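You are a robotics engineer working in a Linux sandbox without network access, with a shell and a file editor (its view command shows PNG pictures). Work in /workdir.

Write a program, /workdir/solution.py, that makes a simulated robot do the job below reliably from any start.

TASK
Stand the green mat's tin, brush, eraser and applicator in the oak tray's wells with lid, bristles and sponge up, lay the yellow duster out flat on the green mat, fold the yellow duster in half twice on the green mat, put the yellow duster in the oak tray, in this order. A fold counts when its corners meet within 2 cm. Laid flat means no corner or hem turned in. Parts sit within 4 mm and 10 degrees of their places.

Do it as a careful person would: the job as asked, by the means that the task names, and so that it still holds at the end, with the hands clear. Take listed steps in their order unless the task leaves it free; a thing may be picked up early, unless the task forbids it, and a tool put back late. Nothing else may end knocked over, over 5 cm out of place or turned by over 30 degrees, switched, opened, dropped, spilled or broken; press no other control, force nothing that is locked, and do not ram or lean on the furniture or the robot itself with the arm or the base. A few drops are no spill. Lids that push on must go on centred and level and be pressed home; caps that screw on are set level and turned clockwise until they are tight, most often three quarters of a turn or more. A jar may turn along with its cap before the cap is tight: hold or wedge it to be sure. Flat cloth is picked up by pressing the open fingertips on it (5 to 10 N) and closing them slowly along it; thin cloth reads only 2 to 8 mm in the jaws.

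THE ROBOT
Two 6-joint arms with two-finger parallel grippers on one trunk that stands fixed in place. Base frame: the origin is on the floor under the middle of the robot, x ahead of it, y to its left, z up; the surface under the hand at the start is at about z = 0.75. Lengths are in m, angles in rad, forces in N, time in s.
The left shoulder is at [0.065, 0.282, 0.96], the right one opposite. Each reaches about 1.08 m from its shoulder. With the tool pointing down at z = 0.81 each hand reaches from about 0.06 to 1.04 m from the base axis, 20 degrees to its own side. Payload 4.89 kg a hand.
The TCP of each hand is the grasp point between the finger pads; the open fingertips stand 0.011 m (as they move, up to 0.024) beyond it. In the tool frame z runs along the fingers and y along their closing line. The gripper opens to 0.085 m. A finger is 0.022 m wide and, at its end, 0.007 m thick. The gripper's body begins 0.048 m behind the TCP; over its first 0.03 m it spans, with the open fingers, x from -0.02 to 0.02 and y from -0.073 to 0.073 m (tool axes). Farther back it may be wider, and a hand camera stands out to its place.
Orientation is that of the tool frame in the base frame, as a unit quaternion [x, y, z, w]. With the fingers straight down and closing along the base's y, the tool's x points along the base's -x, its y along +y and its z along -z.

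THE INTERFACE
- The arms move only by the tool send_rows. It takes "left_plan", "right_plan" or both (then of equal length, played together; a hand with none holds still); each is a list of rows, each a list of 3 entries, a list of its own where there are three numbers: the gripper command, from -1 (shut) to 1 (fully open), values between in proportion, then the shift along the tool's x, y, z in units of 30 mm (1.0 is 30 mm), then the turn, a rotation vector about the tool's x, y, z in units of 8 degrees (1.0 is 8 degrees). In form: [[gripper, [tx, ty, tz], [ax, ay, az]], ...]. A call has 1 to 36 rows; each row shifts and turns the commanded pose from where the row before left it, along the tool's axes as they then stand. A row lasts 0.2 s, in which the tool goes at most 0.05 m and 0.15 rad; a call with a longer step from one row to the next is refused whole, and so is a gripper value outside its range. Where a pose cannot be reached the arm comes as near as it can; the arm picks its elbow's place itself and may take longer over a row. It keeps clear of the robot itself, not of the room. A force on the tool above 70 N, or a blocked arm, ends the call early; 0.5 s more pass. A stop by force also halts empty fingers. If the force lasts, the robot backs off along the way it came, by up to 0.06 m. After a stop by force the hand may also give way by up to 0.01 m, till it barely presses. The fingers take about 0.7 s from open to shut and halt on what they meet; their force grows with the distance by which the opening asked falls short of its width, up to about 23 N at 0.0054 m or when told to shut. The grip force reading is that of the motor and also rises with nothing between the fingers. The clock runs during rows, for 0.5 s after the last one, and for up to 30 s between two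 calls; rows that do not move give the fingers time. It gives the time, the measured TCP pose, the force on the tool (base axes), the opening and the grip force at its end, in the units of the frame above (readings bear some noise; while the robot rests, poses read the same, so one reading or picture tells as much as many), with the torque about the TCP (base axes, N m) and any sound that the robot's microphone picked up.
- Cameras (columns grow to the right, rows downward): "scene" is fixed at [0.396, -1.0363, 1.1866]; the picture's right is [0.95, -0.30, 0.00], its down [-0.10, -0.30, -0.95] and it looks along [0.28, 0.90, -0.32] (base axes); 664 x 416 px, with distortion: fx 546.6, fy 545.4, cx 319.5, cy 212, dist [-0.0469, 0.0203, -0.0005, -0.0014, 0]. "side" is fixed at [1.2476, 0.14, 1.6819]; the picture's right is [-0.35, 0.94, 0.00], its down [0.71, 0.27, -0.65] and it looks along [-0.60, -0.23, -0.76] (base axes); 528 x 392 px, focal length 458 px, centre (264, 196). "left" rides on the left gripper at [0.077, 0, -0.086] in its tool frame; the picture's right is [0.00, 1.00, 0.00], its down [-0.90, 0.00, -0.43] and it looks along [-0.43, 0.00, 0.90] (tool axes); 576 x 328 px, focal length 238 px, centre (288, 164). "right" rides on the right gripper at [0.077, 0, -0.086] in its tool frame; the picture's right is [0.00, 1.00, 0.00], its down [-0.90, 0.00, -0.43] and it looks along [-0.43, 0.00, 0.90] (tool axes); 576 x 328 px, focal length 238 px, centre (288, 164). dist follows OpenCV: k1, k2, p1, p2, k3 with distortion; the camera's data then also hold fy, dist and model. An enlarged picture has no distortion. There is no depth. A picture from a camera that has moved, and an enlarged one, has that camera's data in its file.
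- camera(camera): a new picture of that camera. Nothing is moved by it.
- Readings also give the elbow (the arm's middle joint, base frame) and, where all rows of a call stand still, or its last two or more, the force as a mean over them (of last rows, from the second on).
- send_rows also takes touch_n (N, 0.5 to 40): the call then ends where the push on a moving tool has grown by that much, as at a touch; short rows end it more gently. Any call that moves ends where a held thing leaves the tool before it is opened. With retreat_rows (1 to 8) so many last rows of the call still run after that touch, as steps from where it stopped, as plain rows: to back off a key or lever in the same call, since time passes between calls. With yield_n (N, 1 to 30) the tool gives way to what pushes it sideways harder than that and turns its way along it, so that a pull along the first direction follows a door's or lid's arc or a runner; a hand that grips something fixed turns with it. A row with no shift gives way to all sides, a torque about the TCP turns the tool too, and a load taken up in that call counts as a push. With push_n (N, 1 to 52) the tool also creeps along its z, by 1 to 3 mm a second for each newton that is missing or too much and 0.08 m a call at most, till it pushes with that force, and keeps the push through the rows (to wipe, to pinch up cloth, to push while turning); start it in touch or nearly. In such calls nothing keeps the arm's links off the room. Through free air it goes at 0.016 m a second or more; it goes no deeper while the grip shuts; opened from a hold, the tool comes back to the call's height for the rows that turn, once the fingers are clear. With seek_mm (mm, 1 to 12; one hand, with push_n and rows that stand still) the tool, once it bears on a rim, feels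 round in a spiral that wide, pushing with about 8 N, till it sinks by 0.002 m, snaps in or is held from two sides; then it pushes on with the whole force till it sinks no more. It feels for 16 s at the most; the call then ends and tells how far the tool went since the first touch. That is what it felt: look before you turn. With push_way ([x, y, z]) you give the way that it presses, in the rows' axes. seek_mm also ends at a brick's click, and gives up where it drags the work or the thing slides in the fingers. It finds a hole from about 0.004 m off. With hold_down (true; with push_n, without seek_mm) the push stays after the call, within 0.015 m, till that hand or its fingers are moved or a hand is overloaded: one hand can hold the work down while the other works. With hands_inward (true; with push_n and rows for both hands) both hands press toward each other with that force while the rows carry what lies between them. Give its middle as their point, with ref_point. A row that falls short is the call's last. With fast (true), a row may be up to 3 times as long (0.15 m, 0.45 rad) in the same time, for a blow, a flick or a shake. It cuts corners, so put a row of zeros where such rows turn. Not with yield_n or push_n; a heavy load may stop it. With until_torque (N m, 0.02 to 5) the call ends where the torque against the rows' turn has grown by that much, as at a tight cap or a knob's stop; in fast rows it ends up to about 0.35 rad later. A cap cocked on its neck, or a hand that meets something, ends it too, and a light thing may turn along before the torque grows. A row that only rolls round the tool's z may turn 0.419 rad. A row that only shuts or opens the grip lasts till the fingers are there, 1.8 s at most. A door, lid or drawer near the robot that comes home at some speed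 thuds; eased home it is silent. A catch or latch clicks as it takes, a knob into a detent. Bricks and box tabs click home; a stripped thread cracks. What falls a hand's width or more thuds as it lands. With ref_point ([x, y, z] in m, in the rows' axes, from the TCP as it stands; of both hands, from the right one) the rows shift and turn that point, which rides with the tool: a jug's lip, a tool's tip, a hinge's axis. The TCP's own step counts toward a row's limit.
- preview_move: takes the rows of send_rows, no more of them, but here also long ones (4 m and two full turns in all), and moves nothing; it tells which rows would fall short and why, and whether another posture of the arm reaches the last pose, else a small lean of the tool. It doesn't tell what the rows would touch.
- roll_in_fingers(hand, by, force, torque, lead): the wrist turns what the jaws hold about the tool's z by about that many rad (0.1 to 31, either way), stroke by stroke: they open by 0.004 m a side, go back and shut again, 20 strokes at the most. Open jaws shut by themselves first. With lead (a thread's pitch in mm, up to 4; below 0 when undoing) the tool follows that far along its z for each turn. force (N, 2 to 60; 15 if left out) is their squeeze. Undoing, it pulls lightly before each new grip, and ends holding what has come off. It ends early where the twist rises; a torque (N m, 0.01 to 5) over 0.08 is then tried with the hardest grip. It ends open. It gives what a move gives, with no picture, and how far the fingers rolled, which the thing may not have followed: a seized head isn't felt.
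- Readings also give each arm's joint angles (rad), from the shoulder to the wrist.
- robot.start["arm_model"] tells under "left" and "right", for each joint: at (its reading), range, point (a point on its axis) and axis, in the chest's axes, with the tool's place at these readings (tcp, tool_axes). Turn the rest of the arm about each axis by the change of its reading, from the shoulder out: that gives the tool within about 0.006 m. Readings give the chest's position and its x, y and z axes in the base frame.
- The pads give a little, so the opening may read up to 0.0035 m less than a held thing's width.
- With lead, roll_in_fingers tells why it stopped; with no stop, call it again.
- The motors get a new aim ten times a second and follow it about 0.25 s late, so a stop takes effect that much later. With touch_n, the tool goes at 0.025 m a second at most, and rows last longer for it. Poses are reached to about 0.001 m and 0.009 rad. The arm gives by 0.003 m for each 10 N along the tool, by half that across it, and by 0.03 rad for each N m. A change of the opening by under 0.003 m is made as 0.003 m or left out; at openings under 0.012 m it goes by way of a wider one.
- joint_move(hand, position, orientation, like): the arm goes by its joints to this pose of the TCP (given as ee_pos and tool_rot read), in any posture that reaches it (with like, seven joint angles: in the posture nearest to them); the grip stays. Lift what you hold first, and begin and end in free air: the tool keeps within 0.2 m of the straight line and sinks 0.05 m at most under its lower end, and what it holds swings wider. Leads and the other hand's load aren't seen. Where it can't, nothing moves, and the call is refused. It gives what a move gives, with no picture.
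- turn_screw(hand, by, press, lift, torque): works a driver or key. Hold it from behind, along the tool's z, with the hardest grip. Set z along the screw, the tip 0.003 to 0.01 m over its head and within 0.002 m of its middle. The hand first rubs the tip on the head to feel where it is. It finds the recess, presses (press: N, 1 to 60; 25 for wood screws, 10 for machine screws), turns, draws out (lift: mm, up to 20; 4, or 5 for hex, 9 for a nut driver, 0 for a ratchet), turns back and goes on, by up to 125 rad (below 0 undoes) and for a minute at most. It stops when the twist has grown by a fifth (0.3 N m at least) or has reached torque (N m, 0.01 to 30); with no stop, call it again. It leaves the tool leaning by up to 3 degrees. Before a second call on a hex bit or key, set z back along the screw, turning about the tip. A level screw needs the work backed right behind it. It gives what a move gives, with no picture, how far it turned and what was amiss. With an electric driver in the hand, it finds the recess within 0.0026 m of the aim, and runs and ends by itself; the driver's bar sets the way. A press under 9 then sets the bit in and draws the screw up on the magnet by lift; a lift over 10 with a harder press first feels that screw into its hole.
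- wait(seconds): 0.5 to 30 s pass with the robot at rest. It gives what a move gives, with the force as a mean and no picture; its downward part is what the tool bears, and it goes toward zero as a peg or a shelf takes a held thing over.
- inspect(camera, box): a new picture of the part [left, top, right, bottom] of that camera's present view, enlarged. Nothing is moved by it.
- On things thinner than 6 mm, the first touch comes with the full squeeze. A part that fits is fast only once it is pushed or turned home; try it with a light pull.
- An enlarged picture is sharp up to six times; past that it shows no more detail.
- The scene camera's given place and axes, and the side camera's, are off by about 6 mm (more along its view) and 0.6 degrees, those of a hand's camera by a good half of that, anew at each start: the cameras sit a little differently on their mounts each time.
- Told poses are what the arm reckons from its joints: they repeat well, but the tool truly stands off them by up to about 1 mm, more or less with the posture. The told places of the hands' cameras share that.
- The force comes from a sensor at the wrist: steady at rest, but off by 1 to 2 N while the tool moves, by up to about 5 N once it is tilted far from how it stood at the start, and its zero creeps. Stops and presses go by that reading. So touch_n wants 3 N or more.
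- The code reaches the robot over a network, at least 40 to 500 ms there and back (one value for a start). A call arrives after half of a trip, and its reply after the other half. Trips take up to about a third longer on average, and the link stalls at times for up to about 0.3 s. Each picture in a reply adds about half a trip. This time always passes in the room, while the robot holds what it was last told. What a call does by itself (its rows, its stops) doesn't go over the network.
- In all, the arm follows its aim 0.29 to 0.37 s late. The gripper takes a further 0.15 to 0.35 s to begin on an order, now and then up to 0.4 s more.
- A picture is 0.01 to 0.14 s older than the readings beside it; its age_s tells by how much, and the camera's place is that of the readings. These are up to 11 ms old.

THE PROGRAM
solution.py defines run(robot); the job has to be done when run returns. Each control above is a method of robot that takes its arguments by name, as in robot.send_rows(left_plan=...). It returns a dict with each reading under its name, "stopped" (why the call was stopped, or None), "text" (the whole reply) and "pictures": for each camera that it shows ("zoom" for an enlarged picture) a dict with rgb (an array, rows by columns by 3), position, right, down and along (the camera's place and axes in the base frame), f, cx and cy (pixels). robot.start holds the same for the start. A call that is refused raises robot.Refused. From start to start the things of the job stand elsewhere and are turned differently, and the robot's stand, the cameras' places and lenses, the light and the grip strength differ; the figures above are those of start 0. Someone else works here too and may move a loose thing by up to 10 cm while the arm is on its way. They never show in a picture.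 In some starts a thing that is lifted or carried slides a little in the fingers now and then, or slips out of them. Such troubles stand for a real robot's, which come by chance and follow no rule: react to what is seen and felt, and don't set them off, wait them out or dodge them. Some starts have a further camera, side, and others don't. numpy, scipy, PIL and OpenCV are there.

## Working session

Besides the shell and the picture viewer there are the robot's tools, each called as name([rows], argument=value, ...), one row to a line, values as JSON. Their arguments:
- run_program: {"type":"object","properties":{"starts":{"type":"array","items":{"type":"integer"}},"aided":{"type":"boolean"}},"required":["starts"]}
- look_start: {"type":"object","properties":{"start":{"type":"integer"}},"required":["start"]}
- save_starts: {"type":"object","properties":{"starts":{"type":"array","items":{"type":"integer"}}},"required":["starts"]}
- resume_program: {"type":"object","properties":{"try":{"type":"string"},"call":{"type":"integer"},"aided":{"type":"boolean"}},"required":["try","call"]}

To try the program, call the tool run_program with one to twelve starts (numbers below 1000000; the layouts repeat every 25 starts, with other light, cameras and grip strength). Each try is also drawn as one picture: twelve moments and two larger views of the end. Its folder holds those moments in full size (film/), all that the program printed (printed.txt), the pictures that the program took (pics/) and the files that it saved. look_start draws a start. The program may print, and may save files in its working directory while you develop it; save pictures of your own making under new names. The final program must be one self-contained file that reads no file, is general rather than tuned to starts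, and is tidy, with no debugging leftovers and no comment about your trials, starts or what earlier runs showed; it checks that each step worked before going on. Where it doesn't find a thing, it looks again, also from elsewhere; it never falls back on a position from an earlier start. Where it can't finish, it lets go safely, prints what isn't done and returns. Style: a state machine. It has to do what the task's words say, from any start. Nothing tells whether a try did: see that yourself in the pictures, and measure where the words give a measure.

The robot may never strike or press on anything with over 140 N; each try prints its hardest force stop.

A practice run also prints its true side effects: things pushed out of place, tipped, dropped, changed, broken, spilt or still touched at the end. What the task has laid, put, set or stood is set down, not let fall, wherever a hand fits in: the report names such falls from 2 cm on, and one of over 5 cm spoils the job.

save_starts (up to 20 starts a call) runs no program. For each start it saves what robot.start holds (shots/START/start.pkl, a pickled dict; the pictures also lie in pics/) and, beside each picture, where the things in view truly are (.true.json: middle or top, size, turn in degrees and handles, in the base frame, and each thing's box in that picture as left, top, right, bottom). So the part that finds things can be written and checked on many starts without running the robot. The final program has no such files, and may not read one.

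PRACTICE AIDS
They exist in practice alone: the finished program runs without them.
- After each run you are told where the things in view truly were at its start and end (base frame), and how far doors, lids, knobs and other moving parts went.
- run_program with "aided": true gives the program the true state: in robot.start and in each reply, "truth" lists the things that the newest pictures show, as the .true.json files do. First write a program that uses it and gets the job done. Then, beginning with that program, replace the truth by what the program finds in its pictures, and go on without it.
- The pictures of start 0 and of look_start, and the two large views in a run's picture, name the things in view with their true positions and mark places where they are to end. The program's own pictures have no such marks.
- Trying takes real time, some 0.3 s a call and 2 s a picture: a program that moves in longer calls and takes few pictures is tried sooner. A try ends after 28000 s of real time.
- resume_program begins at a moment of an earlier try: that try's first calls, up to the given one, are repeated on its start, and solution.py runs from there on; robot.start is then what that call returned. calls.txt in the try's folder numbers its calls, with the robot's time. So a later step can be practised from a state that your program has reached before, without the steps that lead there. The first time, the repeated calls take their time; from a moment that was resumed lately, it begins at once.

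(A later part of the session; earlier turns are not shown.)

```bash
cd /workdir/dev; cat p1_motion.py p2_vision.py
```

```text
import math

import cv2
import numpy as np
from scipy import ndimage, optimize
from scipy.spatial.transform import Rotation

# ---------------------------------------------------------------- geometry

HANDS = ("left", "right")
OTHER = {"left": "right", "right": "left"}
SIDE = {"left": 1.0, "right": -1.0}
SHOULDER = {h: np.array([0.06, 0.42 * SIDE[h], 0.96]) for h in HANDS}
WRIST_OFFSET, WRIST_LINK, TOOL_LENGTH = 0.134, 0.100, 0.242
MAX_SPAN = 0.800            # shoulder to wrist, a little short of a straight elbow
MAX_ROLL = 2.95             # of the last joint
OPEN = 0.085
UP = np.array([0.0, 0.0, 1.0])
CAMERA_AT = np.array([0.077, 0.0, -0.086])
CAMERA_AXES = Rotation.from_euler("zy", [math.pi / 2, -0.445]).as_matrix()   # right, down, along
CAMERA_PITCH = 0.445  # build: drop


def unit(v):
    v = np.asarray(v, float)
    return v / max(np.linalg.norm(v), 1e-12)


def heading(v):
    return math.atan2(v[1], v[0])


def along(angle):
    return np.array([math.cos(angle), math.sin(angle)])


def across(v):
    return np.array([-v[1], v[0]])


def at(xy, z):
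    return np.array([xy[0], xy[1], z])


def wrap(angle, period=2 * math.pi):
    return (angle + period / 2) % period - period / 2


def apart(a, b):
    return float(np.linalg.norm(np.asarray(a) - np.asarray(b)))


def turn(rotvec):
    return Rotation.from_rotvec(rotvec).as_matrix()


def tool(yaw=0.0, lean=(0.0, 0.0)):
    """Fingers down, camera behind the heading `yaw`, then the tips leant along `lean` (rad)."""
    return turn([lean[1], -lean[0], 0.0]) @ turn(UP * yaw) @ np.diag([-1.0, 1.0, -1.0])


def fingertip(gap):
    """How far the fingertips stand beyond the TCP at this opening."""
    return float(np.interp(gap, [0, 0.02, 0.04, 0.06, OPEN], [0.0239, 0.0241, 0.0222, 0.0187, 0.011]))


def posture(hand, p, rot):
    """Shoulder-to-wrist span, last joint's angle and distance from the wrist's singularity."""
    w = p - TOOL_LENGTH * rot[:, 2] - SHOULDER[hand]
    swing = heading(w) + SIDE[hand] * math.asin(min(1.0, WRIST_OFFSET / math.hypot(w[0], w[1])))
    ahead, normal = at(along(swing), 0), at(across(along(swing)), 0)
    link = np.cross(rot[:, 2], normal)
    freedom = np.linalg.norm(link)
    elbow_side = w - WRIST_LINK * link / freedom
    roll = math.atan2(link @ rot[:, 1], -link @ rot[:, 0])
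    return math.hypot(elbow_side @ ahead, elbow_side[2]), roll, freedom


def reachable(hand, p, rot):
    span, roll, freedom = posture(hand, p, rot)
    return 0.2 < span <= MAX_SPAN and abs(roll) <= MAX_ROLL and freedom > 0.3


def outward(hand, p):
    return unit((np.asarray(p)[:2] - SHOULDER[hand][:2]))


def reaching(hand, p, yaw, lean=(0.0, 0.0)):
    """The tool's axes for `yaw` and `lean`, leant outward as far as it takes to reach p."""
    for extra in np.arange(0.0, 1.5, 0.02):
        rot = tool(yaw, np.asarray(lean) + extra * outward(hand, p))
        if posture(hand, p, rot)[0] <= MAX_SPAN:
            break
    return rot


def segment(hand, start, goal, step, rows=None):
    """Poses on the straight way between two poses, rolling the way that the last joint allows."""
    (p, rot), (q, end) = start, goal
    axis = np.cross(rot[:, 2], end[:, 2])
    swing = unit(axis) * math.atan2(np.linalg.norm(axis), rot[:, 2] @ end[:, 2])
    rest = (turn(swing) @ rot).T @ end
    twist = math.atan2(rest[1, 0], rest[0, 0])
    rolled = posture(hand, q, end)[1] - posture(hand, p, rot)[1]
    twist += 2 * math.pi * round((rolled - twist) / (2 * math.pi))
    angle = math.hypot(np.linalg.norm(swing), twist)
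    n = rows or max(1, math.ceil(apart(p, q) / step), math.ceil(angle / 0.14))
    return [(p + (q - p) * k / n, turn(swing * k / n) @ rot @ turn(UP * twist * k / n))
            for k in range(1, n + 1)]


# ---------------------------------------------------------------- the robot

class Setback(Exception):
    """A step did not turn out as planned."""


class Rig:
    """Absolute moves and pictures on top of the robot's relative rows."""

    def __init__(self, robot):
        self.robot = robot
        self.reply = robot.start
        self.aim = {h: self.pose(h) for h in HANDS}
        self.asked = {h: min(OPEN, self.gap(h)) for h in HANDS}

    def pose(self, hand):
        return (np.array(self.reply[hand + "_ee_pos"], float),
                Rotation.from_quat(self.reply[hand + "_tool_rot"]).as_matrix())

    def gap(self, hand):
        return float(self.reply[hand + "_finger_gap"])

    def force(self, hand):
        return np.array(self.reply[hand + "_wrist_force"], float)

    def play(self, paths, gaps=None, **options):
        """Run lists of poses (and openings), one row each; returns why it stopped, or None."""
        count = max(len(path) for path in paths.values())
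        for first in range(0, count, 36):
            plans = {}
            for hand, path in paths.items():
                plans[hand + "_plan"] = plan = []
                for k in range(first, min(first + 36, count)):
                    (p, rot), (q, end) = self.aim[hand], path[min(k, len(path) - 1)]
                    if gaps and hand in gaps:
                        self.asked[hand] = gaps[hand][min(k, len(gaps[hand]) - 1)]
                    plan.append([float(np.clip(2 * self.asked[hand] / OPEN - 1, -1, 1)),
                                 (rot.T @ (q - p) / 0.03).tolist(),
                                 (Rotation.from_matrix(rot.T @ end).as_rotvec() / math.radians(8)).tolist()])
                    self.aim[hand] = (q, end)
            self.reply = self.robot.send_rows(**plans, **options)
            stopped = self.reply["stopped"]
            for hand in paths:
                if stopped or "push_n" in options or apart(self.aim[hand][0], self.pose(hand)[0]) > 0.006:
                    self.aim[hand] = self.pose(hand)
            if stopped:
                return stopped
        return None

    def route(self, ways, step=0.045):
        """Rows through each hand's list of poses; the hands pass their poses together."""
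        paths = {hand: [] for hand in ways}
        for k in range(max(len(poses) for poses in ways.values())):
            legs = {hand: (paths[hand][-1] if paths[hand] else self.aim[hand], poses[min(k, len(poses) - 1)])
                    for hand, poses in ways.items()}
            rows = max(len(segment(hand, *leg, step)) for hand, leg in legs.items())
            for hand, leg in legs.items():
                paths[hand] += segment(hand, *leg, step, rows)
        return paths

    def go(self, hand, *poses, step=0.045, gap=None, **options):
        return self.play(self.route({hand: poses}, step), None if gap is None else {hand: [gap]}, **options)

    def fingers(self, hands, gaps):
        return self.play({h: [self.aim[h]] * len(gaps) for h in hands}, {h: gaps for h in hands})

    def settle(self, hand, pose):
        """Brings the hand to a pose and takes out most of what the arm sags by."""
        self.go(hand, pose, pose, pose, pose)
        miss = pose[0] - self.pose(hand)[0]
        if 0.0005 < np.linalg.norm(miss) < 0.006:
            self.go(hand, *[(pose[0] + 0.7 * miss, pose[1])] * 3)
from p1_motion import *  # build: drop


# ---------------------------------------------------------------- pictures

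class Picture:
    """A hand camera's picture. `error` is the shift and turn by which the camera sits off its mount."""

    def __init__(self, data, error, balance=1.0, gap=OPEN):
        self.rgb = np.asarray(data["rgb"], np.float32)[..., :3] * np.float32(balance)
        self.f, self.middle = data["f"], np.array([data["cx"], data["cy"]])
        self.told = np.array(data["position"]), np.column_stack([data[k] for k in ("right", "down", "along")])
        self.correct(error)
        self.free = np.zeros(self.rgb.shape[:2], np.uint8)
        self.free[1:-1, 1:-1] = 1
        tip, inner = fingertip(gap) + 0.005, gap / 2 - 0.005
        pad = [(x, y, z) for x in (-0.016, 0.016) for y in (inner, inner + 0.023) for z in (tip, tip - 0.045)]
        link = [(x, y, z) for x in (-0.02, 0.02) for y, z in ((inner + 0.036, tip - 0.033), (0.085, -0.045))]
        for side in (-1, 1):
            for part in (pad, link + pad[1::2]):
                local = (np.array(part) * [1, side, 1] - CAMERA_AT) @ CAMERA_AXES
                corners = np.int32(self.middle + self.f * local[:, :2] / local[:, 2:])
                cv2.fillConvexPoly(self.free, cv2.convexHull(corners), 0)

    def correct(self, error):
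        position, axes = self.told
        self.position, self.axes = position + axes @ error[:3], axes @ turn(error[3:])

    def pixels(self, points):
        local = (np.asarray(points) - self.position) @ self.axes
        return self.middle + self.f * local[..., :2] / np.maximum(local[..., 2:], 1e-3)

    def rays(self, pixels):
        flat = (np.asarray(pixels) - self.middle) / self.f
        return np.concatenate([flat, np.ones_like(flat[..., :1])], -1) @ self.axes.T

    def ground(self, pixels, z):
        rays = self.rays(pixels)
        return self.position + rays * ((z - self.position[2]) / rays[..., 2])[..., None]

    def sample(self, points):
        """Colours at a grid of points, and which of these are in view, past the fingers."""
        columns, rows = np.moveaxis(np.clip(self.pixels(points) - 0.5, -9, 9999).astype(np.float32), -1, 0)
        return (cv2.remap(self.rgb, columns, rows, cv2.INTER_LINEAR, borderMode=cv2.BORDER_REPLICATE),
                cv2.remap(self.free, columns, rows, cv2.INTER_NEAREST) > 0)


def white_balance(rgb):
    """Channel gains that make a room's commonest tint, that of its table, walls and floor, grey."""
    level = np.log(cv2.blur(rgb, (5, 5))[:200:3, ::3].reshape(-1, 3) + 4.0)
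    tints, tint = level - level[:, 1:2], np.zeros(3)
    for window in (0.25, 0.15, 0.1, 0.1):
        tint = np.median(tints[np.abs(tints - tint).max(1) < window], 0)
    return np.exp(-tint)


class Chart:
    """Pictures laid out from above on the level z; rows run along x, columns along y.

    Its cells are sorted by their ratios of red and blue to green, which the light changes little.
    """

    def __init__(self, pictures, centre, half, z, cell):
        self.origin, self.cell, self.z = np.asarray(centre)[:2] - half, cell, z
        shape = np.round(2 * np.ones(2) * half / cell).astype(int) + 1
        self.xy = self.place(np.moveaxis(np.indices(shape), 0, -1))
        self.rgb, self.seen = np.zeros((*shape, 3), np.float32), np.zeros(shape, bool)
        for picture in pictures:
            rgb, seen = picture.sample(np.dstack([self.xy, np.full(shape, z)]))
            self.rgb[~self.seen] = rgb[~self.seen]
            self.seen |= seen
        red, green, blue = np.moveaxis(np.log(cv2.GaussianBlur(self.rgb, (0, 0), 0.8) + 4.0), -1, 0)
        seen, warm, cool, light = self.seen, red - green, blue - green, np.exp(green)
        self.warm, self.cool, self.light = warm, cool, light
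        self.green = seen & (warm < -0.11) & (cool < 0.0)
        self.red = seen & (warm > 0.55) & (cool > -0.35)
        self.yellow = seen & (cool < -0.58) & (warm > -0.05) & (warm < 0.5) & (cool + warm < -0.4)
        self.wood = seen & (warm > 0.11) & (warm < 0.55) & (cool < -0.18) & ~self.yellow
        self.grey = seen & (warm > -0.11) & (warm < 0.16) & (np.abs(cool + 0.03) < 0.2)
        usual = np.median(light[self.green]) if self.green.sum() > 200 else 80.0
        dim = cv2.GaussianBlur(light, (0, 0), 0.002 / cell) < 1.15 * usual
        darkest = cv2.erode(np.where(self.grey, cv2.blur(light, (3, 3)), 255), self.disc(0.012))
        self.pale = self.grey & (light > min(1.6 * usual, 200))
        self.black = self.grey & (light < 1.3 * darkest) & (light < 1.4 * usual)
        self.bare = self.green | (self.grey & dim)

    @property
    def bristly(self):
        level = np.uint8(40 * np.log(self.rgb[..., 1] + 8))
        window = 2 * round(0.0045 / self.cell) + 1
        rough = cv2.GaussianBlur(25 * np.float32(cv2.absdiff(level, cv2.medianBlur(level, window))), (0, 0), window / 6)
        return self.seen & (cv2.medianBlur(np.uint8(np.clip(rough, 0, 255)), window) > 45) & ~self.green & ~self.red

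    def place(self, index):
        return self.origin + self.cell * np.asarray(index, float)

    def value(self, layer, xy):
        index = np.moveaxis((np.asarray(xy) - self.origin) / self.cell, -1, 0)
        flat = ndimage.map_coordinates(layer.astype(np.float32), index.reshape(2, -1), order=1)
        return flat.reshape(index.shape[1:])

    def disc(self, radius):
        size = 2 * max(1, round(radius / self.cell)) + 1
        return cv2.getStructuringElement(cv2.MORPH_ELLIPSE, (size, size))

    def blobs(self, mask, close=0.0, trim=0.0):
        """The mask's filled patches, with gaps closed and thin parts trimmed, the largest first."""
        mask = mask.astype(np.uint8)
        if close:
            mask = cv2.morphologyEx(mask, cv2.MORPH_CLOSE, self.disc(close))
        mask = ndimage.binary_fill_holes(mask).astype(np.uint8)
        if trim:
            mask = cv2.morphologyEx(mask, cv2.MORPH_OPEN, self.disc(trim))
        labels, count = ndimage.label(mask)
        order = np.argsort(-np.bincount(labels.ravel())[1:])[:12]
        return [Blob(self, labels == k + 1) for k in order] if count else []


class Blob:
    """A patch of a chart, with its outline and the smallest rectangle round it."""

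    def __init__(self, chart, mask):
        self.chart, self.mask = chart, mask
        self.area = float(mask.sum()) * chart.cell ** 2
        self.centre = chart.xy[mask].mean(0)
        contour = max(cv2.findContours(mask.astype(np.uint8), cv2.RETR_EXTERNAL, cv2.CHAIN_APPROX_NONE)[0], key=len)
        self.outline = chart.place(contour[:, 0, ::-1])
        box = chart.place(cv2.boxPoints(cv2.minAreaRect(contour))[:, ::-1])
        short, long = sorted([box[1] - box[0], box[2] - box[1]], key=np.linalg.norm)
        self.frame = Frame(box.mean(0), heading(long))
        self.length, self.width = (float(np.linalg.norm(side)) + chart.cell for side in (long, short))
        self.whole = bool(ndimage.binary_erosion(chart.seen, iterations=2)[mask].all())


class Frame:
    """A place and heading on the table."""

    def __init__(self, centre, angle):
        self.centre, self.angle = np.array(centre, float), float(angle)
        self.axes = np.array([along(angle), across(along(angle))])

    def out(self, local):
        return self.centre + np.asarray(local) @ self.axes

    def into(self, xy):
        return (np.asarray(xy) - self.centre) @ self.axes.T
```

```bash
cd /workdir/dev; cat p3_shapes.py p4_eyes.py
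```

```text
from p2_vision import *  # build: drop


# ---------------------------------------------------------------- the mat, the tray and the kit

TABLE_Z, MAT_Z = 0.750, 0.759
FLOOR_Z, BLOCK_Z, WALL_Z = MAT_Z + 0.006, MAT_Z + 0.018, MAT_Z + 0.030
BLOCK_END = -0.054          # in the tray's frame: the wells lie before this, the compartment behind
COMPARTMENT = np.array([0.046, 0.0])


def line_edge(start, end, z, margin=0.003):
    """Points on a level edge: x, y, z, then the direction to the left of its run."""
    start, end = np.array(start), np.array(end)
    way, length = unit(end - start), apart(start, end)
    return [[*(start + way * s), z, *across(way)]
            for s in np.linspace(margin, length - margin, max(5, round(length / 0.004)))]


class Shape:
    """A disc (size: diameter) or a rectangle (size: length, width) of one colour, at the level z."""

    def __init__(self, size, z, colour=None, contrast=None, blunt=0.003):
        self.size, self.z, self.colour, self.contrast = np.array(size), z, colour, contrast
        self.round = len(size) == 1
        if self.round:
            ways = [along(a) for a in np.linspace(0, 2 * math.pi, max(24, round(size[0] * 800)), endpoint=False)]
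            self.edge = np.array([[*(way * size[0] / 2), z, *way] for way in ways])
        else:
            box = np.array([[-1, -1], [-1, 1], [1, 1], [1, -1]]) * self.size / 2
            self.edge = np.vstack([line_edge(box[k - 1], box[k], z, blunt) for k in range(4)])

    def beyond(self, local):
        """How far points of the shape's own frame lie outside it."""
        if self.round:
            return np.linalg.norm(local, axis=-1) - self.size[0] / 2
        over = np.abs(local) - self.size / 2
        return np.linalg.norm(np.maximum(over, 0), axis=-1) + np.minimum(over.max(-1), 0)

    def matches(self, chart, ring, step=6, foot=(0.0, 0.0)):
        """Scores and frames, best first, where the shape covers its colour and has none round it.

        Seen from aside, a thing's foot seems shifted by `foot`; its sides then count neither way.
        """
        colour = np.where(chart.seen, 2.0 * getattr(chart, self.colour) - 1.0, 0.0).astype(np.float32)
        half = math.ceil((np.linalg.norm(self.size) / 2 + ring + np.linalg.norm(foot)) / chart.cell)
        offsets = (np.moveaxis(np.indices((2 * half + 1,) * 2), 0, -1) - half) * chart.cell
        angles, fits = np.radians([0] if self.round else np.arange(-90, 90, step)), []
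        for angle in angles:
            levels = [self.beyond(Frame(np.multiply(foot, t), angle).into(offsets)) for t in (0, 0.3, 0.6, 1)]
            inside, outside = levels[0] < 0, np.abs(np.min(levels, 0) - ring / 2) < ring / 2
            pattern = np.float32(inside / inside.sum() - outside / outside.sum()) / 2
            fits.append(cv2.filter2D(colour, -1, pattern, borderType=cv2.BORDER_CONSTANT))
        best = np.max(fits, 0)
        peaks = np.argwhere((best == ndimage.maximum_filter(best, half)) & (best > 0.3))
        return sorted(((float(best[i, j]), Frame(chart.place((i, j)), angles[np.argmax([f[i, j] for f in fits])]))
                       for i, j in peaks), key=lambda match: -match[0])


class Item:
    """A piece of the kit: how it looks from above, where its well is, and how it is held."""

    def __init__(self, shape, height, tips, well, clearance, stand=0.0):
        self.shape, self.height = shape, height
        self.stand = stand                  # how far its holder raises it
        self.tips = tips                    # how far above its foot the fingertips hold it
        self.well = Frame(well, math.pi / 2)
        self.hole = Shape(clearance, BLOCK_Z)


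MAT = Shape((0.44, 0.70), MAT_Z, "green")
TRAY = Shape((0.292, 0.206), BLOCK_Z + 0.006, "wood", (1, 0, 0))
ITEMS = {
    "tin": Item(Shape((0.056,), MAT_Z + 0.026, "red", (1, -1, 0)), 0.029, 0.015, (-0.0980, 0.0640), (0.0575,)),
    "brush": Item(Shape((0.100, 0.033), MAT_Z + 0.021, "bristly", blunt=0.011),
                  0.041, 0.0145, (-0.1208, -0.0381), (0.1014, 0.0340)),
    "eraser": Item(Shape((0.040, 0.016), MAT_Z + 0.043, "pale", (1, 0, 0)),
                   0.045, 0.028, (-0.0760, -0.0143), (0.0414, 0.0178)),
    "applicator": Item(Shape((0.025,), MAT_Z + 0.057, "black"),
                       0.063, 0.034, (-0.0760, -0.0731), (0.0144,), stand=0.004),
}


def tray_rims():
    """The tray's top edges, each point with the direction off the top face."""
    rims = [np.column_stack([item.well.out(item.hole.edge[:, :2]), item.hole.edge[:, 2],
                             -item.hole.edge[:, 3:] @ item.well.axes]) for item in ITEMS.values()]
    x, y = TRAY.size / 2
    for z, way in ((BLOCK_Z, [(BLOCK_END - 0.008, -y), (-x, -y), (-x, y), (BLOCK_END - 0.008, y)]),
                   (WALL_Z, [(BLOCK_END, y), (x, y), (x, -y), (BLOCK_END, -y)])):
        rims += [line_edge(start, end, z) for start, end in zip(way, way[1:])]
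    return np.vstack(rims)


RIMS = tray_rims()


def match_rims(picture, tray, reach):
    """Slides and turns the tray's frame to where its rims best match a picture; gives score and frame."""
    shifts = np.moveaxis(np.indices((25, 25)), 0, -1).reshape(-1, 2) * reach / 12 - reach
    turns = np.linspace(-1, 1, 9) * reach * 3
    pivot = tray.out((-0.1, 0.0))
    score = np.zeros((len(turns), len(shifts)))
    for z in (BLOCK_Z, WALL_Z):
        rims = RIMS[RIMS[:, 2] == z]
        chart = Chart([picture], tray.centre, 0.2, z, 0.0007)
        shade = cv2.GaussianBlur(np.log(chart.rgb[..., 0] + 8), (0, 0), 0.6 + reach * 70)
        slopes = [slope * ndimage.binary_erosion(chart.seen, iterations=3) for slope in np.gradient(shade)]
        for k, extra in enumerate(turns):
            frame = Frame(pivot + along(tray.angle + extra) * 0.1, tray.angle + extra)
            xy, off = frame.out(rims[:, :2]) + shifts[:, None], rims[:, 3:] @ frame.axes
            drop = -sum(chart.value(slopes[i], xy) * off[:, i] for i in range(2))
            score[k] += np.clip(drop, -0.05, 0.05).sum(1)
    k, j = np.unravel_index(score.argmax(), score.shape)
    angle = tray.angle + turns[k]
    return score[k, j], Frame(pivot + along(angle) * 0.1 + shifts[j], angle)


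def trace(picture, edge, frame, reach, contrast):
    """The points of an edge that a picture shows within `reach` of their places, and their pixels.

    `contrast` weighs the colours that fall across the edge; without it, any change counts.
    """
    steps = np.arange(-reach - 0.0008, reach + 0.00081, 0.0001)
    xy, off = frame.out(edge[:, :2]), edge[:, 3:] @ frame.axes
    colour, seen = 20.0, True
    for aside in (-0.0012, -0.0006, 0.0, 0.0006, 0.0012):
        line = (xy + aside * off[:, ::-1] * [-1, 1])[:, None] + steps[:, None] * off[:, None]
        rgb, clear = picture.sample(np.dstack([line, edge[:, 2:3] + 0 * steps]))
        colour, seen = colour + rgb, seen & clear.all(1)
    slope = ndimage.gaussian_filter1d(colour / colour.max(1)[:, None, :1], 3.0, axis=1, order=1)[:, 8:-8]
    drop = -slope @ contrast if contrast else np.linalg.norm(slope, axis=-1)
    peak = drop.argmax(1)
    good = seen & (drop.max(1) > 0.008) & (peak > 0) & (peak < drop.shape[1] - 1)
    found = np.column_stack([xy + steps[peak + 8, None] * off, edge[:, 2]])
    return edge[good], picture.pixels(found[good])


def fit_edges(pictures, frames, edge, contrast, extra, scale):
    """Fits a frame to an edge that pictures show near `frames`; gives it, `extra` and the share that agrees.

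    `extra` is fitted along, and expected to be of the size `scale`: one value is the height by
    which the edge stands higher than given, six are the camera's error.
    """
    def misses(values):
        frame, found = Frame(values[:2], values[2]), []
        for picture, (points, pixels) in zip(pictures, traces):
            if len(extra) == 6:
                picture.correct(values[3:])
            seen = picture.ground(pixels, points[:, 2] + (values[3] if len(extra) == 1 else 0.0))
            found.append(((frame.into(seen[:, :2]) - points[:, :2]) * points[:, 3:]).sum(1))
        return np.concatenate([*found, values[3:] / scale * 0.0002, [(values[2] - first[2]) * 1e-4]])

    values = first = np.array([*frames[0].centre, frames[0].angle, *extra])
    for reach in (0.004, 0.003, 0.002, 0.001):
        raised = edge + np.array([0, 0, values[3] if len(extra) == 1 else 0.0, 0, 0])
        traces = [trace(picture, raised, frame, reach, contrast) for picture, frame in zip(pictures, frames)]
        traces = [(points - (raised - edge)[0], pixels) for points, pixels in traces]
        if sum(len(points) for points, _ in traces) < 12:
            return frames[0], extra, 0.0
        values = optimize.least_squares(misses, values, loss="cauchy", f_scale=reach / 4, x_scale=0.001).x
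        frames = [Frame(values[:2], values[2])] * len(pictures)
    agreeing = (np.abs(misses(values)[:-len(extra) - 1]) < 0.0006).sum()
    return frames[0], values[3:], agreeing / (len(edge) * len(pictures))


def fit_tray(pictures, tray, reach, error=()):
    frames = [match_rims(picture, tray, reach)[1] for picture in pictures]
    return fit_edges(pictures, frames, RIMS, TRAY.contrast, error, np.repeat([0.004, 0.008], len(error) // 2))


def spot_tray(pictures):
    """The tray's rough frame in wide pictures, with x from the wells to the compartment, or None."""
    found = TRAY.matches(Chart(pictures, (0.8, 0.0), np.array([0.44, 0.72]), TRAY.z, 0.004), 0.02, 3)
    if not found or found[0][0] < 0.55:
        return None
    ends = [Frame(found[0][1].centre, found[0][1].angle + half_turn) for half_turn in (0.0, math.pi)]
    return max((match_rims(picture, end, 0.02) for picture in pictures for end in ends), key=lambda m: m[0])[1]


def spot_mat(pictures):
    """The mat's frame in wide pictures, with x along its short side and away from the robot, or None."""
    chart = Chart(pictures, (0.8, -0.15), np.array([0.44, 0.72]), MAT.z, 0.002)
    for blob in chart.blobs(chart.green, trim=0.004)[:1]:
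        if apart((blob.width, blob.length), MAT.size) < 0.04:
            return Frame(blob.frame.centre, wrap(blob.frame.angle + math.pi / 2, math.pi))
    return None
from p3_shapes import *  # build: drop


# ---------------------------------------------------------------- looking

SIGHT = 0.20                # between the fingers and the clearest line of sight of a hand's camera
TRAVEL_Z = 0.90
REST = {h: (np.array([0.42, 0.42 * SIDE[h], 1.08]), tool()) for h in HANDS}


def viewpoint(hand, target, distance, yaws):
    """A pose that looks at the target from above, as nearly straight down as the arm's reach allows."""
    way = outward(hand, target)
    for slant in np.arange(0.0, 1.0, 0.03):
        tilt = turn(at(-across(way), 0) * slant)
        for yaw in yaws:
            rot = tilt @ tool(yaw, -SIGHT * along(yaw))
            p = target + tilt @ UP * distance - rot @ CAMERA_AT
            if reachable(hand, p, rot):
                return p, rot
    raise Setback("a place is too far off to look at")


class Eyes:
    """Takes the hands' cameras where they are needed and keeps what is known of them."""

    def __init__(self, rig):
        self.rig = rig
        self.error = {h: np.zeros(6) for h in HANDS}
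        self.balance = {h: white_balance(np.float32(rig.robot.start["pictures"][h]["rgb"])) for h in HANDS}

    def travel(self, goals, gap=None):
        """Moves hands to their goals by way of a safe height; a hand without a goal goes to rest."""
        rig, ways = self.rig, {}
        for hand in HANDS:
            (p, rot), (q, end) = rig.aim[hand], goals.get(hand, REST[hand])
            if apart(p, q) > 1e-4 or hand in goals:
                ways[hand] = [(at(p, max(p[2], TRAVEL_Z)), rot), (at(q, max(q[2], TRAVEL_Z)), end), (q, end)]
        rig.play(rig.route({hand: way[:1] for hand, way in ways.items()}))
        paths = rig.route({hand: way[1:] + way[2:] for hand, way in ways.items()})
        stopped = rig.play(paths, None if gap is None else {hand: [gap] for hand in goals})
        if stopped:
            raise Setback(f"an arm was stopped on its way: {stopped}")

    def look(self, hand, target=None, half=None):
        """A picture from where the hand is, enlarged to `half` round the target if that is given."""
        if target is None:
            data = self.rig.robot.camera(camera=hand)["pictures"][hand]
        else:
            lens = self.rig.robot.start["pictures"][hand]
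            p, rot = self.rig.pose(hand)
            local = (rot.T @ (target - p) - CAMERA_AT) @ CAMERA_AXES
            size = np.array(lens["rgb"].shape[1::-1], float)
            span = size * min(1.0, 2 * lens["f"] * half / local[2] / size[1])
            corner = np.clip([lens["cx"], lens["cy"]] + lens["f"] * local[:2] / local[2] - span / 2, 0, size - span)
            box = [int(v) for v in (*corner, *(corner + span))]
            data = self.rig.robot.inspect(camera=hand, box=box)["pictures"]["zoom"]
        return Picture(data, self.error[hand], self.balance[hand], self.rig.gap(hand))

    def peer(self, hand, target, distance, half, yaws=None):
        """Goes over the target and takes an enlarged picture of it."""
        ahead = heading(outward(hand, target))
        yaws = yaws or [ahead + SIDE[hand] * swing for swing in (0.0, 0.8, 1.6, 2.2)]
        self.travel({hand: viewpoint(hand, target, distance, yaws)}, OPEN)
        return self.look(hand, target, half)

    def overview(self, spots):
        """Wide pictures of the table from over each hand's spot."""
        self.travel({hand: (at(xy, 1.16), reaching(hand, at(xy, 1.16), 0.0)) for hand, xy in spots.items()}, OPEN)
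        return [self.look(hand) for hand in spots]

    def calibrate(self, hand, tray):
        """Fits how the hand's camera sits on its mount from views all round the wells; gives the tray."""
        wells = at(tray.out((-0.09, 0.0)), BLOCK_Z)
        ahead = heading(outward(hand, wells))
        pictures = []
        for swing, distance, aside in ((-2.2, 0.22, 0), (0, 0.26, -0.13), (0, 0.26, 0.13), (1, 0.36, 0), (2.2, 0.22, 0)):
            spot = wells + at(across(along(ahead)), 0) * aside
            self.travel({hand: viewpoint(hand, spot, distance, [ahead + swing])}, OPEN)
            pictures.append(self.look(hand, wells, 0.1))
        tray, error, share = fit_tray(pictures, tray, 0.012, np.zeros(6))
        note("calibrate", hand, tray.centre * 1000, tray.angle, error * 1000, share)  # dbg
        if share < 0.3:
            raise Setback("the tray's wells are not where they seemed")
        self.error[hand] = error
        return tray
```

```bash
cd /workdir/dev; cat p5_kit.py p9_job.py
```

```text
from p4_eyes import *  # build: drop


# ---------------------------------------------------------------- stowing the kit

class Grip:
    """A hand's hold on an item: the tool's yaw from the item's heading, and the TCP's height over its foot."""

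    def __init__(self, hand, item, twist, width):
        self.hand, self.item, self.twist, self.width = hand, item, twist, width
        self.rise = item.tips + fingertip(width)

    def pose(self, frame, foot):
        return at(frame.centre, foot + self.rise), tool(frame.angle + self.twist)

    def opening(self):
        return min(OPEN, self.width + 0.011)


class Kit:
    """Finds the tin, brush, eraser and applicator and stands them in their wells."""

    def __init__(self, rig, eyes, mat, tray):
        self.rig, self.eyes, self.mat, self.tray = rig, eyes, mat, tray
        self.calibrated = set()
        self.stowed = set()
        self.places = {}            # likely frames of each item that is not in its well, the best first
        self.ground = None

    def well(self, name):
        well = ITEMS[name].well
        return Frame(self.tray.out(well.centre), self.tray.angle + well.angle)

    def wells_middle(self):
        return at(self.tray.out((-0.09, 0.0)), BLOCK_Z)

    def survey(self, shift=(0.0, 0.0)):
        """Looks over the mat's near side and notes where the tray and the loose items seem to be."""
        middle = self.mat.out((-0.13, 0.18)) + shift
        pictures = self.eyes.overview({"left": middle + (-0.02, 0.02)})
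        tray = spot_tray(pictures)
        if tray and apart(tray.out((-0.09, 0.0)), self.wells_middle()[:2]) > 0.008:
            self.tray = tray
        self.ground = Chart(pictures, middle, np.array([0.3, 0.42]), MAT_Z + 0.01, 0.004)
        for name in ITEMS.keys() - self.stowed:
            shape = ITEMS[name].shape
            chart = Chart(pictures, middle, np.array([0.3, 0.42]), shape.z, 0.002)
            ranked = [(score - 5 * max(0.0, MAT.beyond(self.mat.into(frame.centre)) - 0.01)
                       - 0.2 * (TRAY.beyond(self.tray.into(frame.centre)) < 0), frame)
                      for score, frame in shape.matches(chart, 0.008, 12)]
            self.places[name] = [frame for score, frame in sorted(ranked, key=lambda m: -m[0])[:3] if score > 0.3]

    def measure(self, hand, name, near, foot=MAT_Z):
        """Looks straight down on an item; gives its exact frame and the picture, or None for the frame."""
        shape = ITEMS[name].shape
        z = shape.z + foot - MAT_Z
        for _ in range(3):
            picture = self.eyes.peer(hand, at(near, z), 0.22, shape.size[0] / 2 + 0.035)
            found = shape.matches(Chart([picture], near, 0.1, z, 0.001), 0.005, 4)
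            if not found or found[0][0] < 0.55:
                break
            edge = shape.edge + [0, 0, foot - MAT_Z, 0, 0]
            frame, rise, share = fit_edges([picture], [found[0][1]], edge, shape.contrast, [0.0], 0.02)
            note("measure", name, hand, found[0][0], frame.centre * 1000, math.degrees(frame.angle), rise * 1000, share)  # dbg
            if apart(frame.centre, near) > 0.012:
                near = frame.centre
            elif share > 0.55 and abs(rise[0]) < 0.02:
                return frame, picture
            else:
                break
        return None, picture

    def hand_for(self, name, place):
        def strain(hand):
            return max(posture(hand, at(xy, 0.82), tool())[0] for xy in (place, self.well(name).centre))
        return "left" if strain("left") < max(MAX_SPAN - 0.02, strain("right")) else "right"

    def refit_tray(self, hand):
        if hand not in self.calibrated:
            self.tray = self.eyes.calibrate(hand, self.tray)
            self.calibrated.add(hand)
        picture = self.eyes.peer(hand, self.wells_middle(), 0.22, 0.1)
        tray, _, share = fit_tray([picture], self.tray, 0.012)
        note("tray", hand, tray.centre * 1000, tray.angle, share)  # dbg
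        if share < 0.2:
            raise Setback("the tray is not where it was")
        self.tray = tray

    def choose_grip(self, hand, name, frame, picture):
        """The grip that leaves the fingers most room, and the frames of the item before and after."""
        item, well = ITEMS[name], self.well(name)
        chart = Chart([picture], frame.centre, 0.08, MAT_Z + 0.02, 0.001)
        clutter = chart.seen & ~chart.bare & (item.shape.beyond(frame.into(chart.xy)) > 0.004)
        room = ndimage.distance_transform_edt(~clutter) * chart.cell
        grip = Grip(hand, item, 0.0, item.shape.size[-1])
        pads = np.array([(x, side * (grip.opening() / 2 + y))
                         for x in (-0.011, 0, 0.011) for y in (0.002, 0.01) for side in (-1, 1)])

        def roll(angle):
            return abs(wrap(angle - heading(outward(hand, frame.centre))))

        def merit(angle):
            return min(0.006, chart.value(room, Frame(frame.centre, angle).out(pads)).min()) - 0.0005 * roll(angle)

        steps = 18 if item.shape.round else 2
        start = max(frame.angle + np.arange(steps) * 2 * math.pi / steps, key=merit)
        square = self.tray.angle if item.shape.round else well.angle
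        end = min((square, square + math.pi), key=lambda angle: abs(wrap(angle - start)) + roll(angle))
        return grip, Frame(frame.centre, start), Frame(well.centre, end)

    def holding(self, grip):
        return abs(self.rig.gap(grip.hand) + 0.001 - grip.width) < 0.0045

    def still_there(self, hand, item, frame, foot):
        """Whether the item is seen at its place from close over it."""
        top = at(frame.centre, foot + item.height)
        picture = self.eyes.look(hand, top, item.shape.size[0] / 2 + 0.02)
        seeming = picture.ground(picture.pixels(at(frame.centre, foot)), top[2])[:2] - frame.centre
        found = item.shape.matches(Chart([picture], top, 0.08, top[2], 0.001), 0.005, 12, seeming)
        note("before taking", [(s, (f.centre - frame.centre) * 1000) for s, f in found[:1]])  # dbg
        slack = 0.005 + 0.1 * item.shape.size[0]
        return any(score > 0.45 and apart(match.centre, frame.centre) < slack for score, match in found)

    def take(self, grip, frame, foot):
        rig, hand = self.rig, grip.hand
        top = foot + grip.item.height - grip.item.tips
        self.eyes.travel({hand: grip.pose(frame, top + 0.03)}, grip.opening())
        if not self.still_there(hand, grip.item, frame, foot):
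            raise Setback("it has been moved")
        rig.settle(hand, grip.pose(frame, top + 0.01))
        if self.lower(grip, foot, 0.004, 6) > foot + 0.003:
            raise Setback("the fingers met something on the way down")
        rig.fingers([hand], [0.0, 0.0])
        note("took", rig.gap(hand), rig.force(hand))  # dbg
        if not self.holding(grip):
            self.let_go(grip)
            raise Setback("the fingers did not close on it")

    def carry(self, name, grip, start, goal):
        """Carries the item no higher than the things along its way demand."""
        way = np.linspace(start.centre, goal.centre, 30)
        others = [(other, self.well(other)) for other in self.stowed]
        others += [(other, frames[0]) for other, frames in self.places.items()
                   if frames and other != name and other not in self.stowed]
        margin = max(grip.item.shape.size[0] / 2, grip.width / 2 + 0.01) + 0.012
        z = max([BLOCK_Z + 0.006] + [FLOOR_Z + ITEMS[other].height for other, frame in others
                            if ITEMS[other].shape.beyond(frame.into(way)).min() < margin]) + 0.013
        stopped = self.rig.go(grip.hand, *[grip.pose(start, z)] * 3, grip.pose(goal, z), step=0.02)
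        note("carried", z, stopped, self.rig.gap(grip.hand))  # dbg
        if not self.holding(grip):
            raise Setback("it slipped out of the fingers")
        if stopped:
            self.rig.go(grip.hand, (self.rig.aim[grip.hand][0] + 0.02 * UP, self.rig.aim[grip.hand][1]),
                        grip.pose(goal, z + 0.02), step=0.02)

    def lower(self, grip, foot, step=0.0015, touch_n=4):
        """Lowers the hand until it bears on something; gives the height of the item's foot."""
        p, rot = self.rig.aim[grip.hand]
        drop = self.rig.pose(grip.hand)[0][2] - grip.rise - foot
        self.rig.go(grip.hand, (p - drop * UP, rot), step=step, touch_n=touch_n)
        return self.rig.pose(grip.hand)[0][2] - grip.rise

    def let_go(self, grip):
        rig, hand = self.rig, grip.hand
        rig.fingers([hand], [max(rig.gap(hand), grip.width) + 0.008] * 2)
        p, rot = rig.aim[hand]
        rig.go(hand, (p + 0.06 * UP, rot), step=0.015)

    def set_aside(self, name, grip, start):
        """Stands the item on the nearest free part of the mat."""
        room = ndimage.distance_transform_edt(self.ground.green) * self.ground.cell
        need = max(grip.item.shape.size[0] / 2 + 0.012, grip.width / 2 + 0.02)
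        cost = np.linalg.norm(self.ground.xy - start.centre, axis=-1) + 30 * np.maximum(0, need - room)
        spot = Frame(self.ground.place(np.unravel_index(cost.argmin(), cost.shape)), start.angle)
        self.carry(name, grip, start, spot)
        self.lower(grip, MAT_Z - 0.025)
        self.let_go(grip)

    def insert(self, grip, goal):
        """Lowers the item into its well, feeling for it if it lands on the rim; tells whether it is in."""
        rig, hand = self.rig, grip.hand
        picture = self.eyes.look(hand)  # dbg
        tray, _, share = fit_tray([picture], self.tray, 0.006)  # dbg
        note("hover tray", (tray.out(grip.item.well.centre) - goal.centre) * 1000, share)  # dbg
        rig.settle(hand, grip.pose(goal, BLOCK_Z + 0.012))
        first = foot = self.lower(grip, FLOOR_Z - 0.003)
        note("lowered", foot, rig.force(hand), (rig.pose(hand)[0][:2] - goal.centre) * 1000)  # dbg
        if foot > FLOOR_Z + 0.002:
            feel = {"seek_mm": 3} if foot > BLOCK_Z - 0.004 else {"yield_n": 1.5}
            rig.play({hand: [rig.aim[hand]] * 8}, push_n=7, **feel)
            foot = rig.pose(hand)[0][2] - grip.rise
            note("sought", feel, foot, rig.reply["stopped"], (rig.pose(hand)[0][:2] - goal.centre) * 1000)  # dbg
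        return foot < BLOCK_Z - 0.006 or foot < first - 0.007

    def seated(self, hand, name):
        """Whether the item is seen to stand in its well, the right way up."""
        shape = ITEMS[name].shape
        z = shape.z + FLOOR_Z - MAT_Z
        picture = self.eyes.peer(hand, at(self.well(name).centre, z), 0.22, 0.09)
        tray, _, share = fit_tray([picture], self.tray, 0.012)
        self.tray = tray if share > 0.15 else self.tray
        well = self.well(name)
        frame, rise, share = fit_edges([picture], [well], shape.edge + [0, 0, FLOOR_Z - MAT_Z, 0, 0],
                                       shape.contrast, [0.0], 0.02)
        chart = Chart([picture], well.centre, 0.06, z, 0.001)
        filled = getattr(chart, shape.colour)[shape.beyond(well.into(chart.xy)) < -0.002].mean()
        note("seated", name, (frame.centre - well.centre) * 1000, np.array(rise) * 1000, share, filled)  # dbg
        return filled > 0.6 and share > 0.5 and apart(frame.centre, well.centre) < 0.003 and abs(rise[0]) < 0.008

    def stow(self, name):
        """One try at taking an item from where it stands to its well."""
        for place in self.places[name]:
            hand = self.hand_for(name, place.centre)
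            if place is self.places[name][0] or hand not in self.calibrated:
                self.refit_tray(hand)
            outside = MAT.beyond(self.mat.into(place.centre))
            foot = (TABLE_Z if outside > 0.003 else MAT_Z) + ITEMS[name].stand
            frame, picture = self.measure(hand, name, place.centre, foot)
            if frame:
                break
        else:
            raise Setback("it was not found")
        grip, start, goal = self.choose_grip(hand, name, frame, picture)
        self.take(grip, start, foot)
        if MAT.beyond(self.mat.into(start.centre)) > -0.006:
            self.set_aside(name, grip, start)
            raise Setback("it had to be stood level on the mat first")
        self.carry(name, grip, start, goal)
        if not self.insert(grip, goal):
            grip.rise += min(0.015, self.rig.pose(hand)[0][2] - grip.rise - FLOOR_Z)
            self.set_aside(name, grip, goal)
            raise Setback("it did not go into its well")
        self.let_go(grip)
        if not self.seated(hand, name):
            raise Setback("it does not stand in its well")
        self.stowed.add(name)
from p5_kit import *  # build: drop


def run(robot):
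    robot = Spy(robot)  # dbg
    rig = Rig(robot)
    eyes = Eyes(rig)
    pictures = eyes.overview({h: (0.57, 0.22 * SIDE[h] - 0.05) for h in HANDS})
    mat = spot_mat(pictures)
    tray = spot_tray(eyes.overview({"left": mat.out((-0.15, 0.2))}))
    note("mat", mat.centre, mat.angle, "tray", tray.centre, tray.angle)  # dbg
    kit = Kit(rig, eyes, mat, tray)
    for name in ITEMS:
        for attempt in range(4):
            try:
                kit.survey()
                kit.stow(name)
                break
            except Setback as why:
                note("SETBACK", name, why)
    kit.survey()
```

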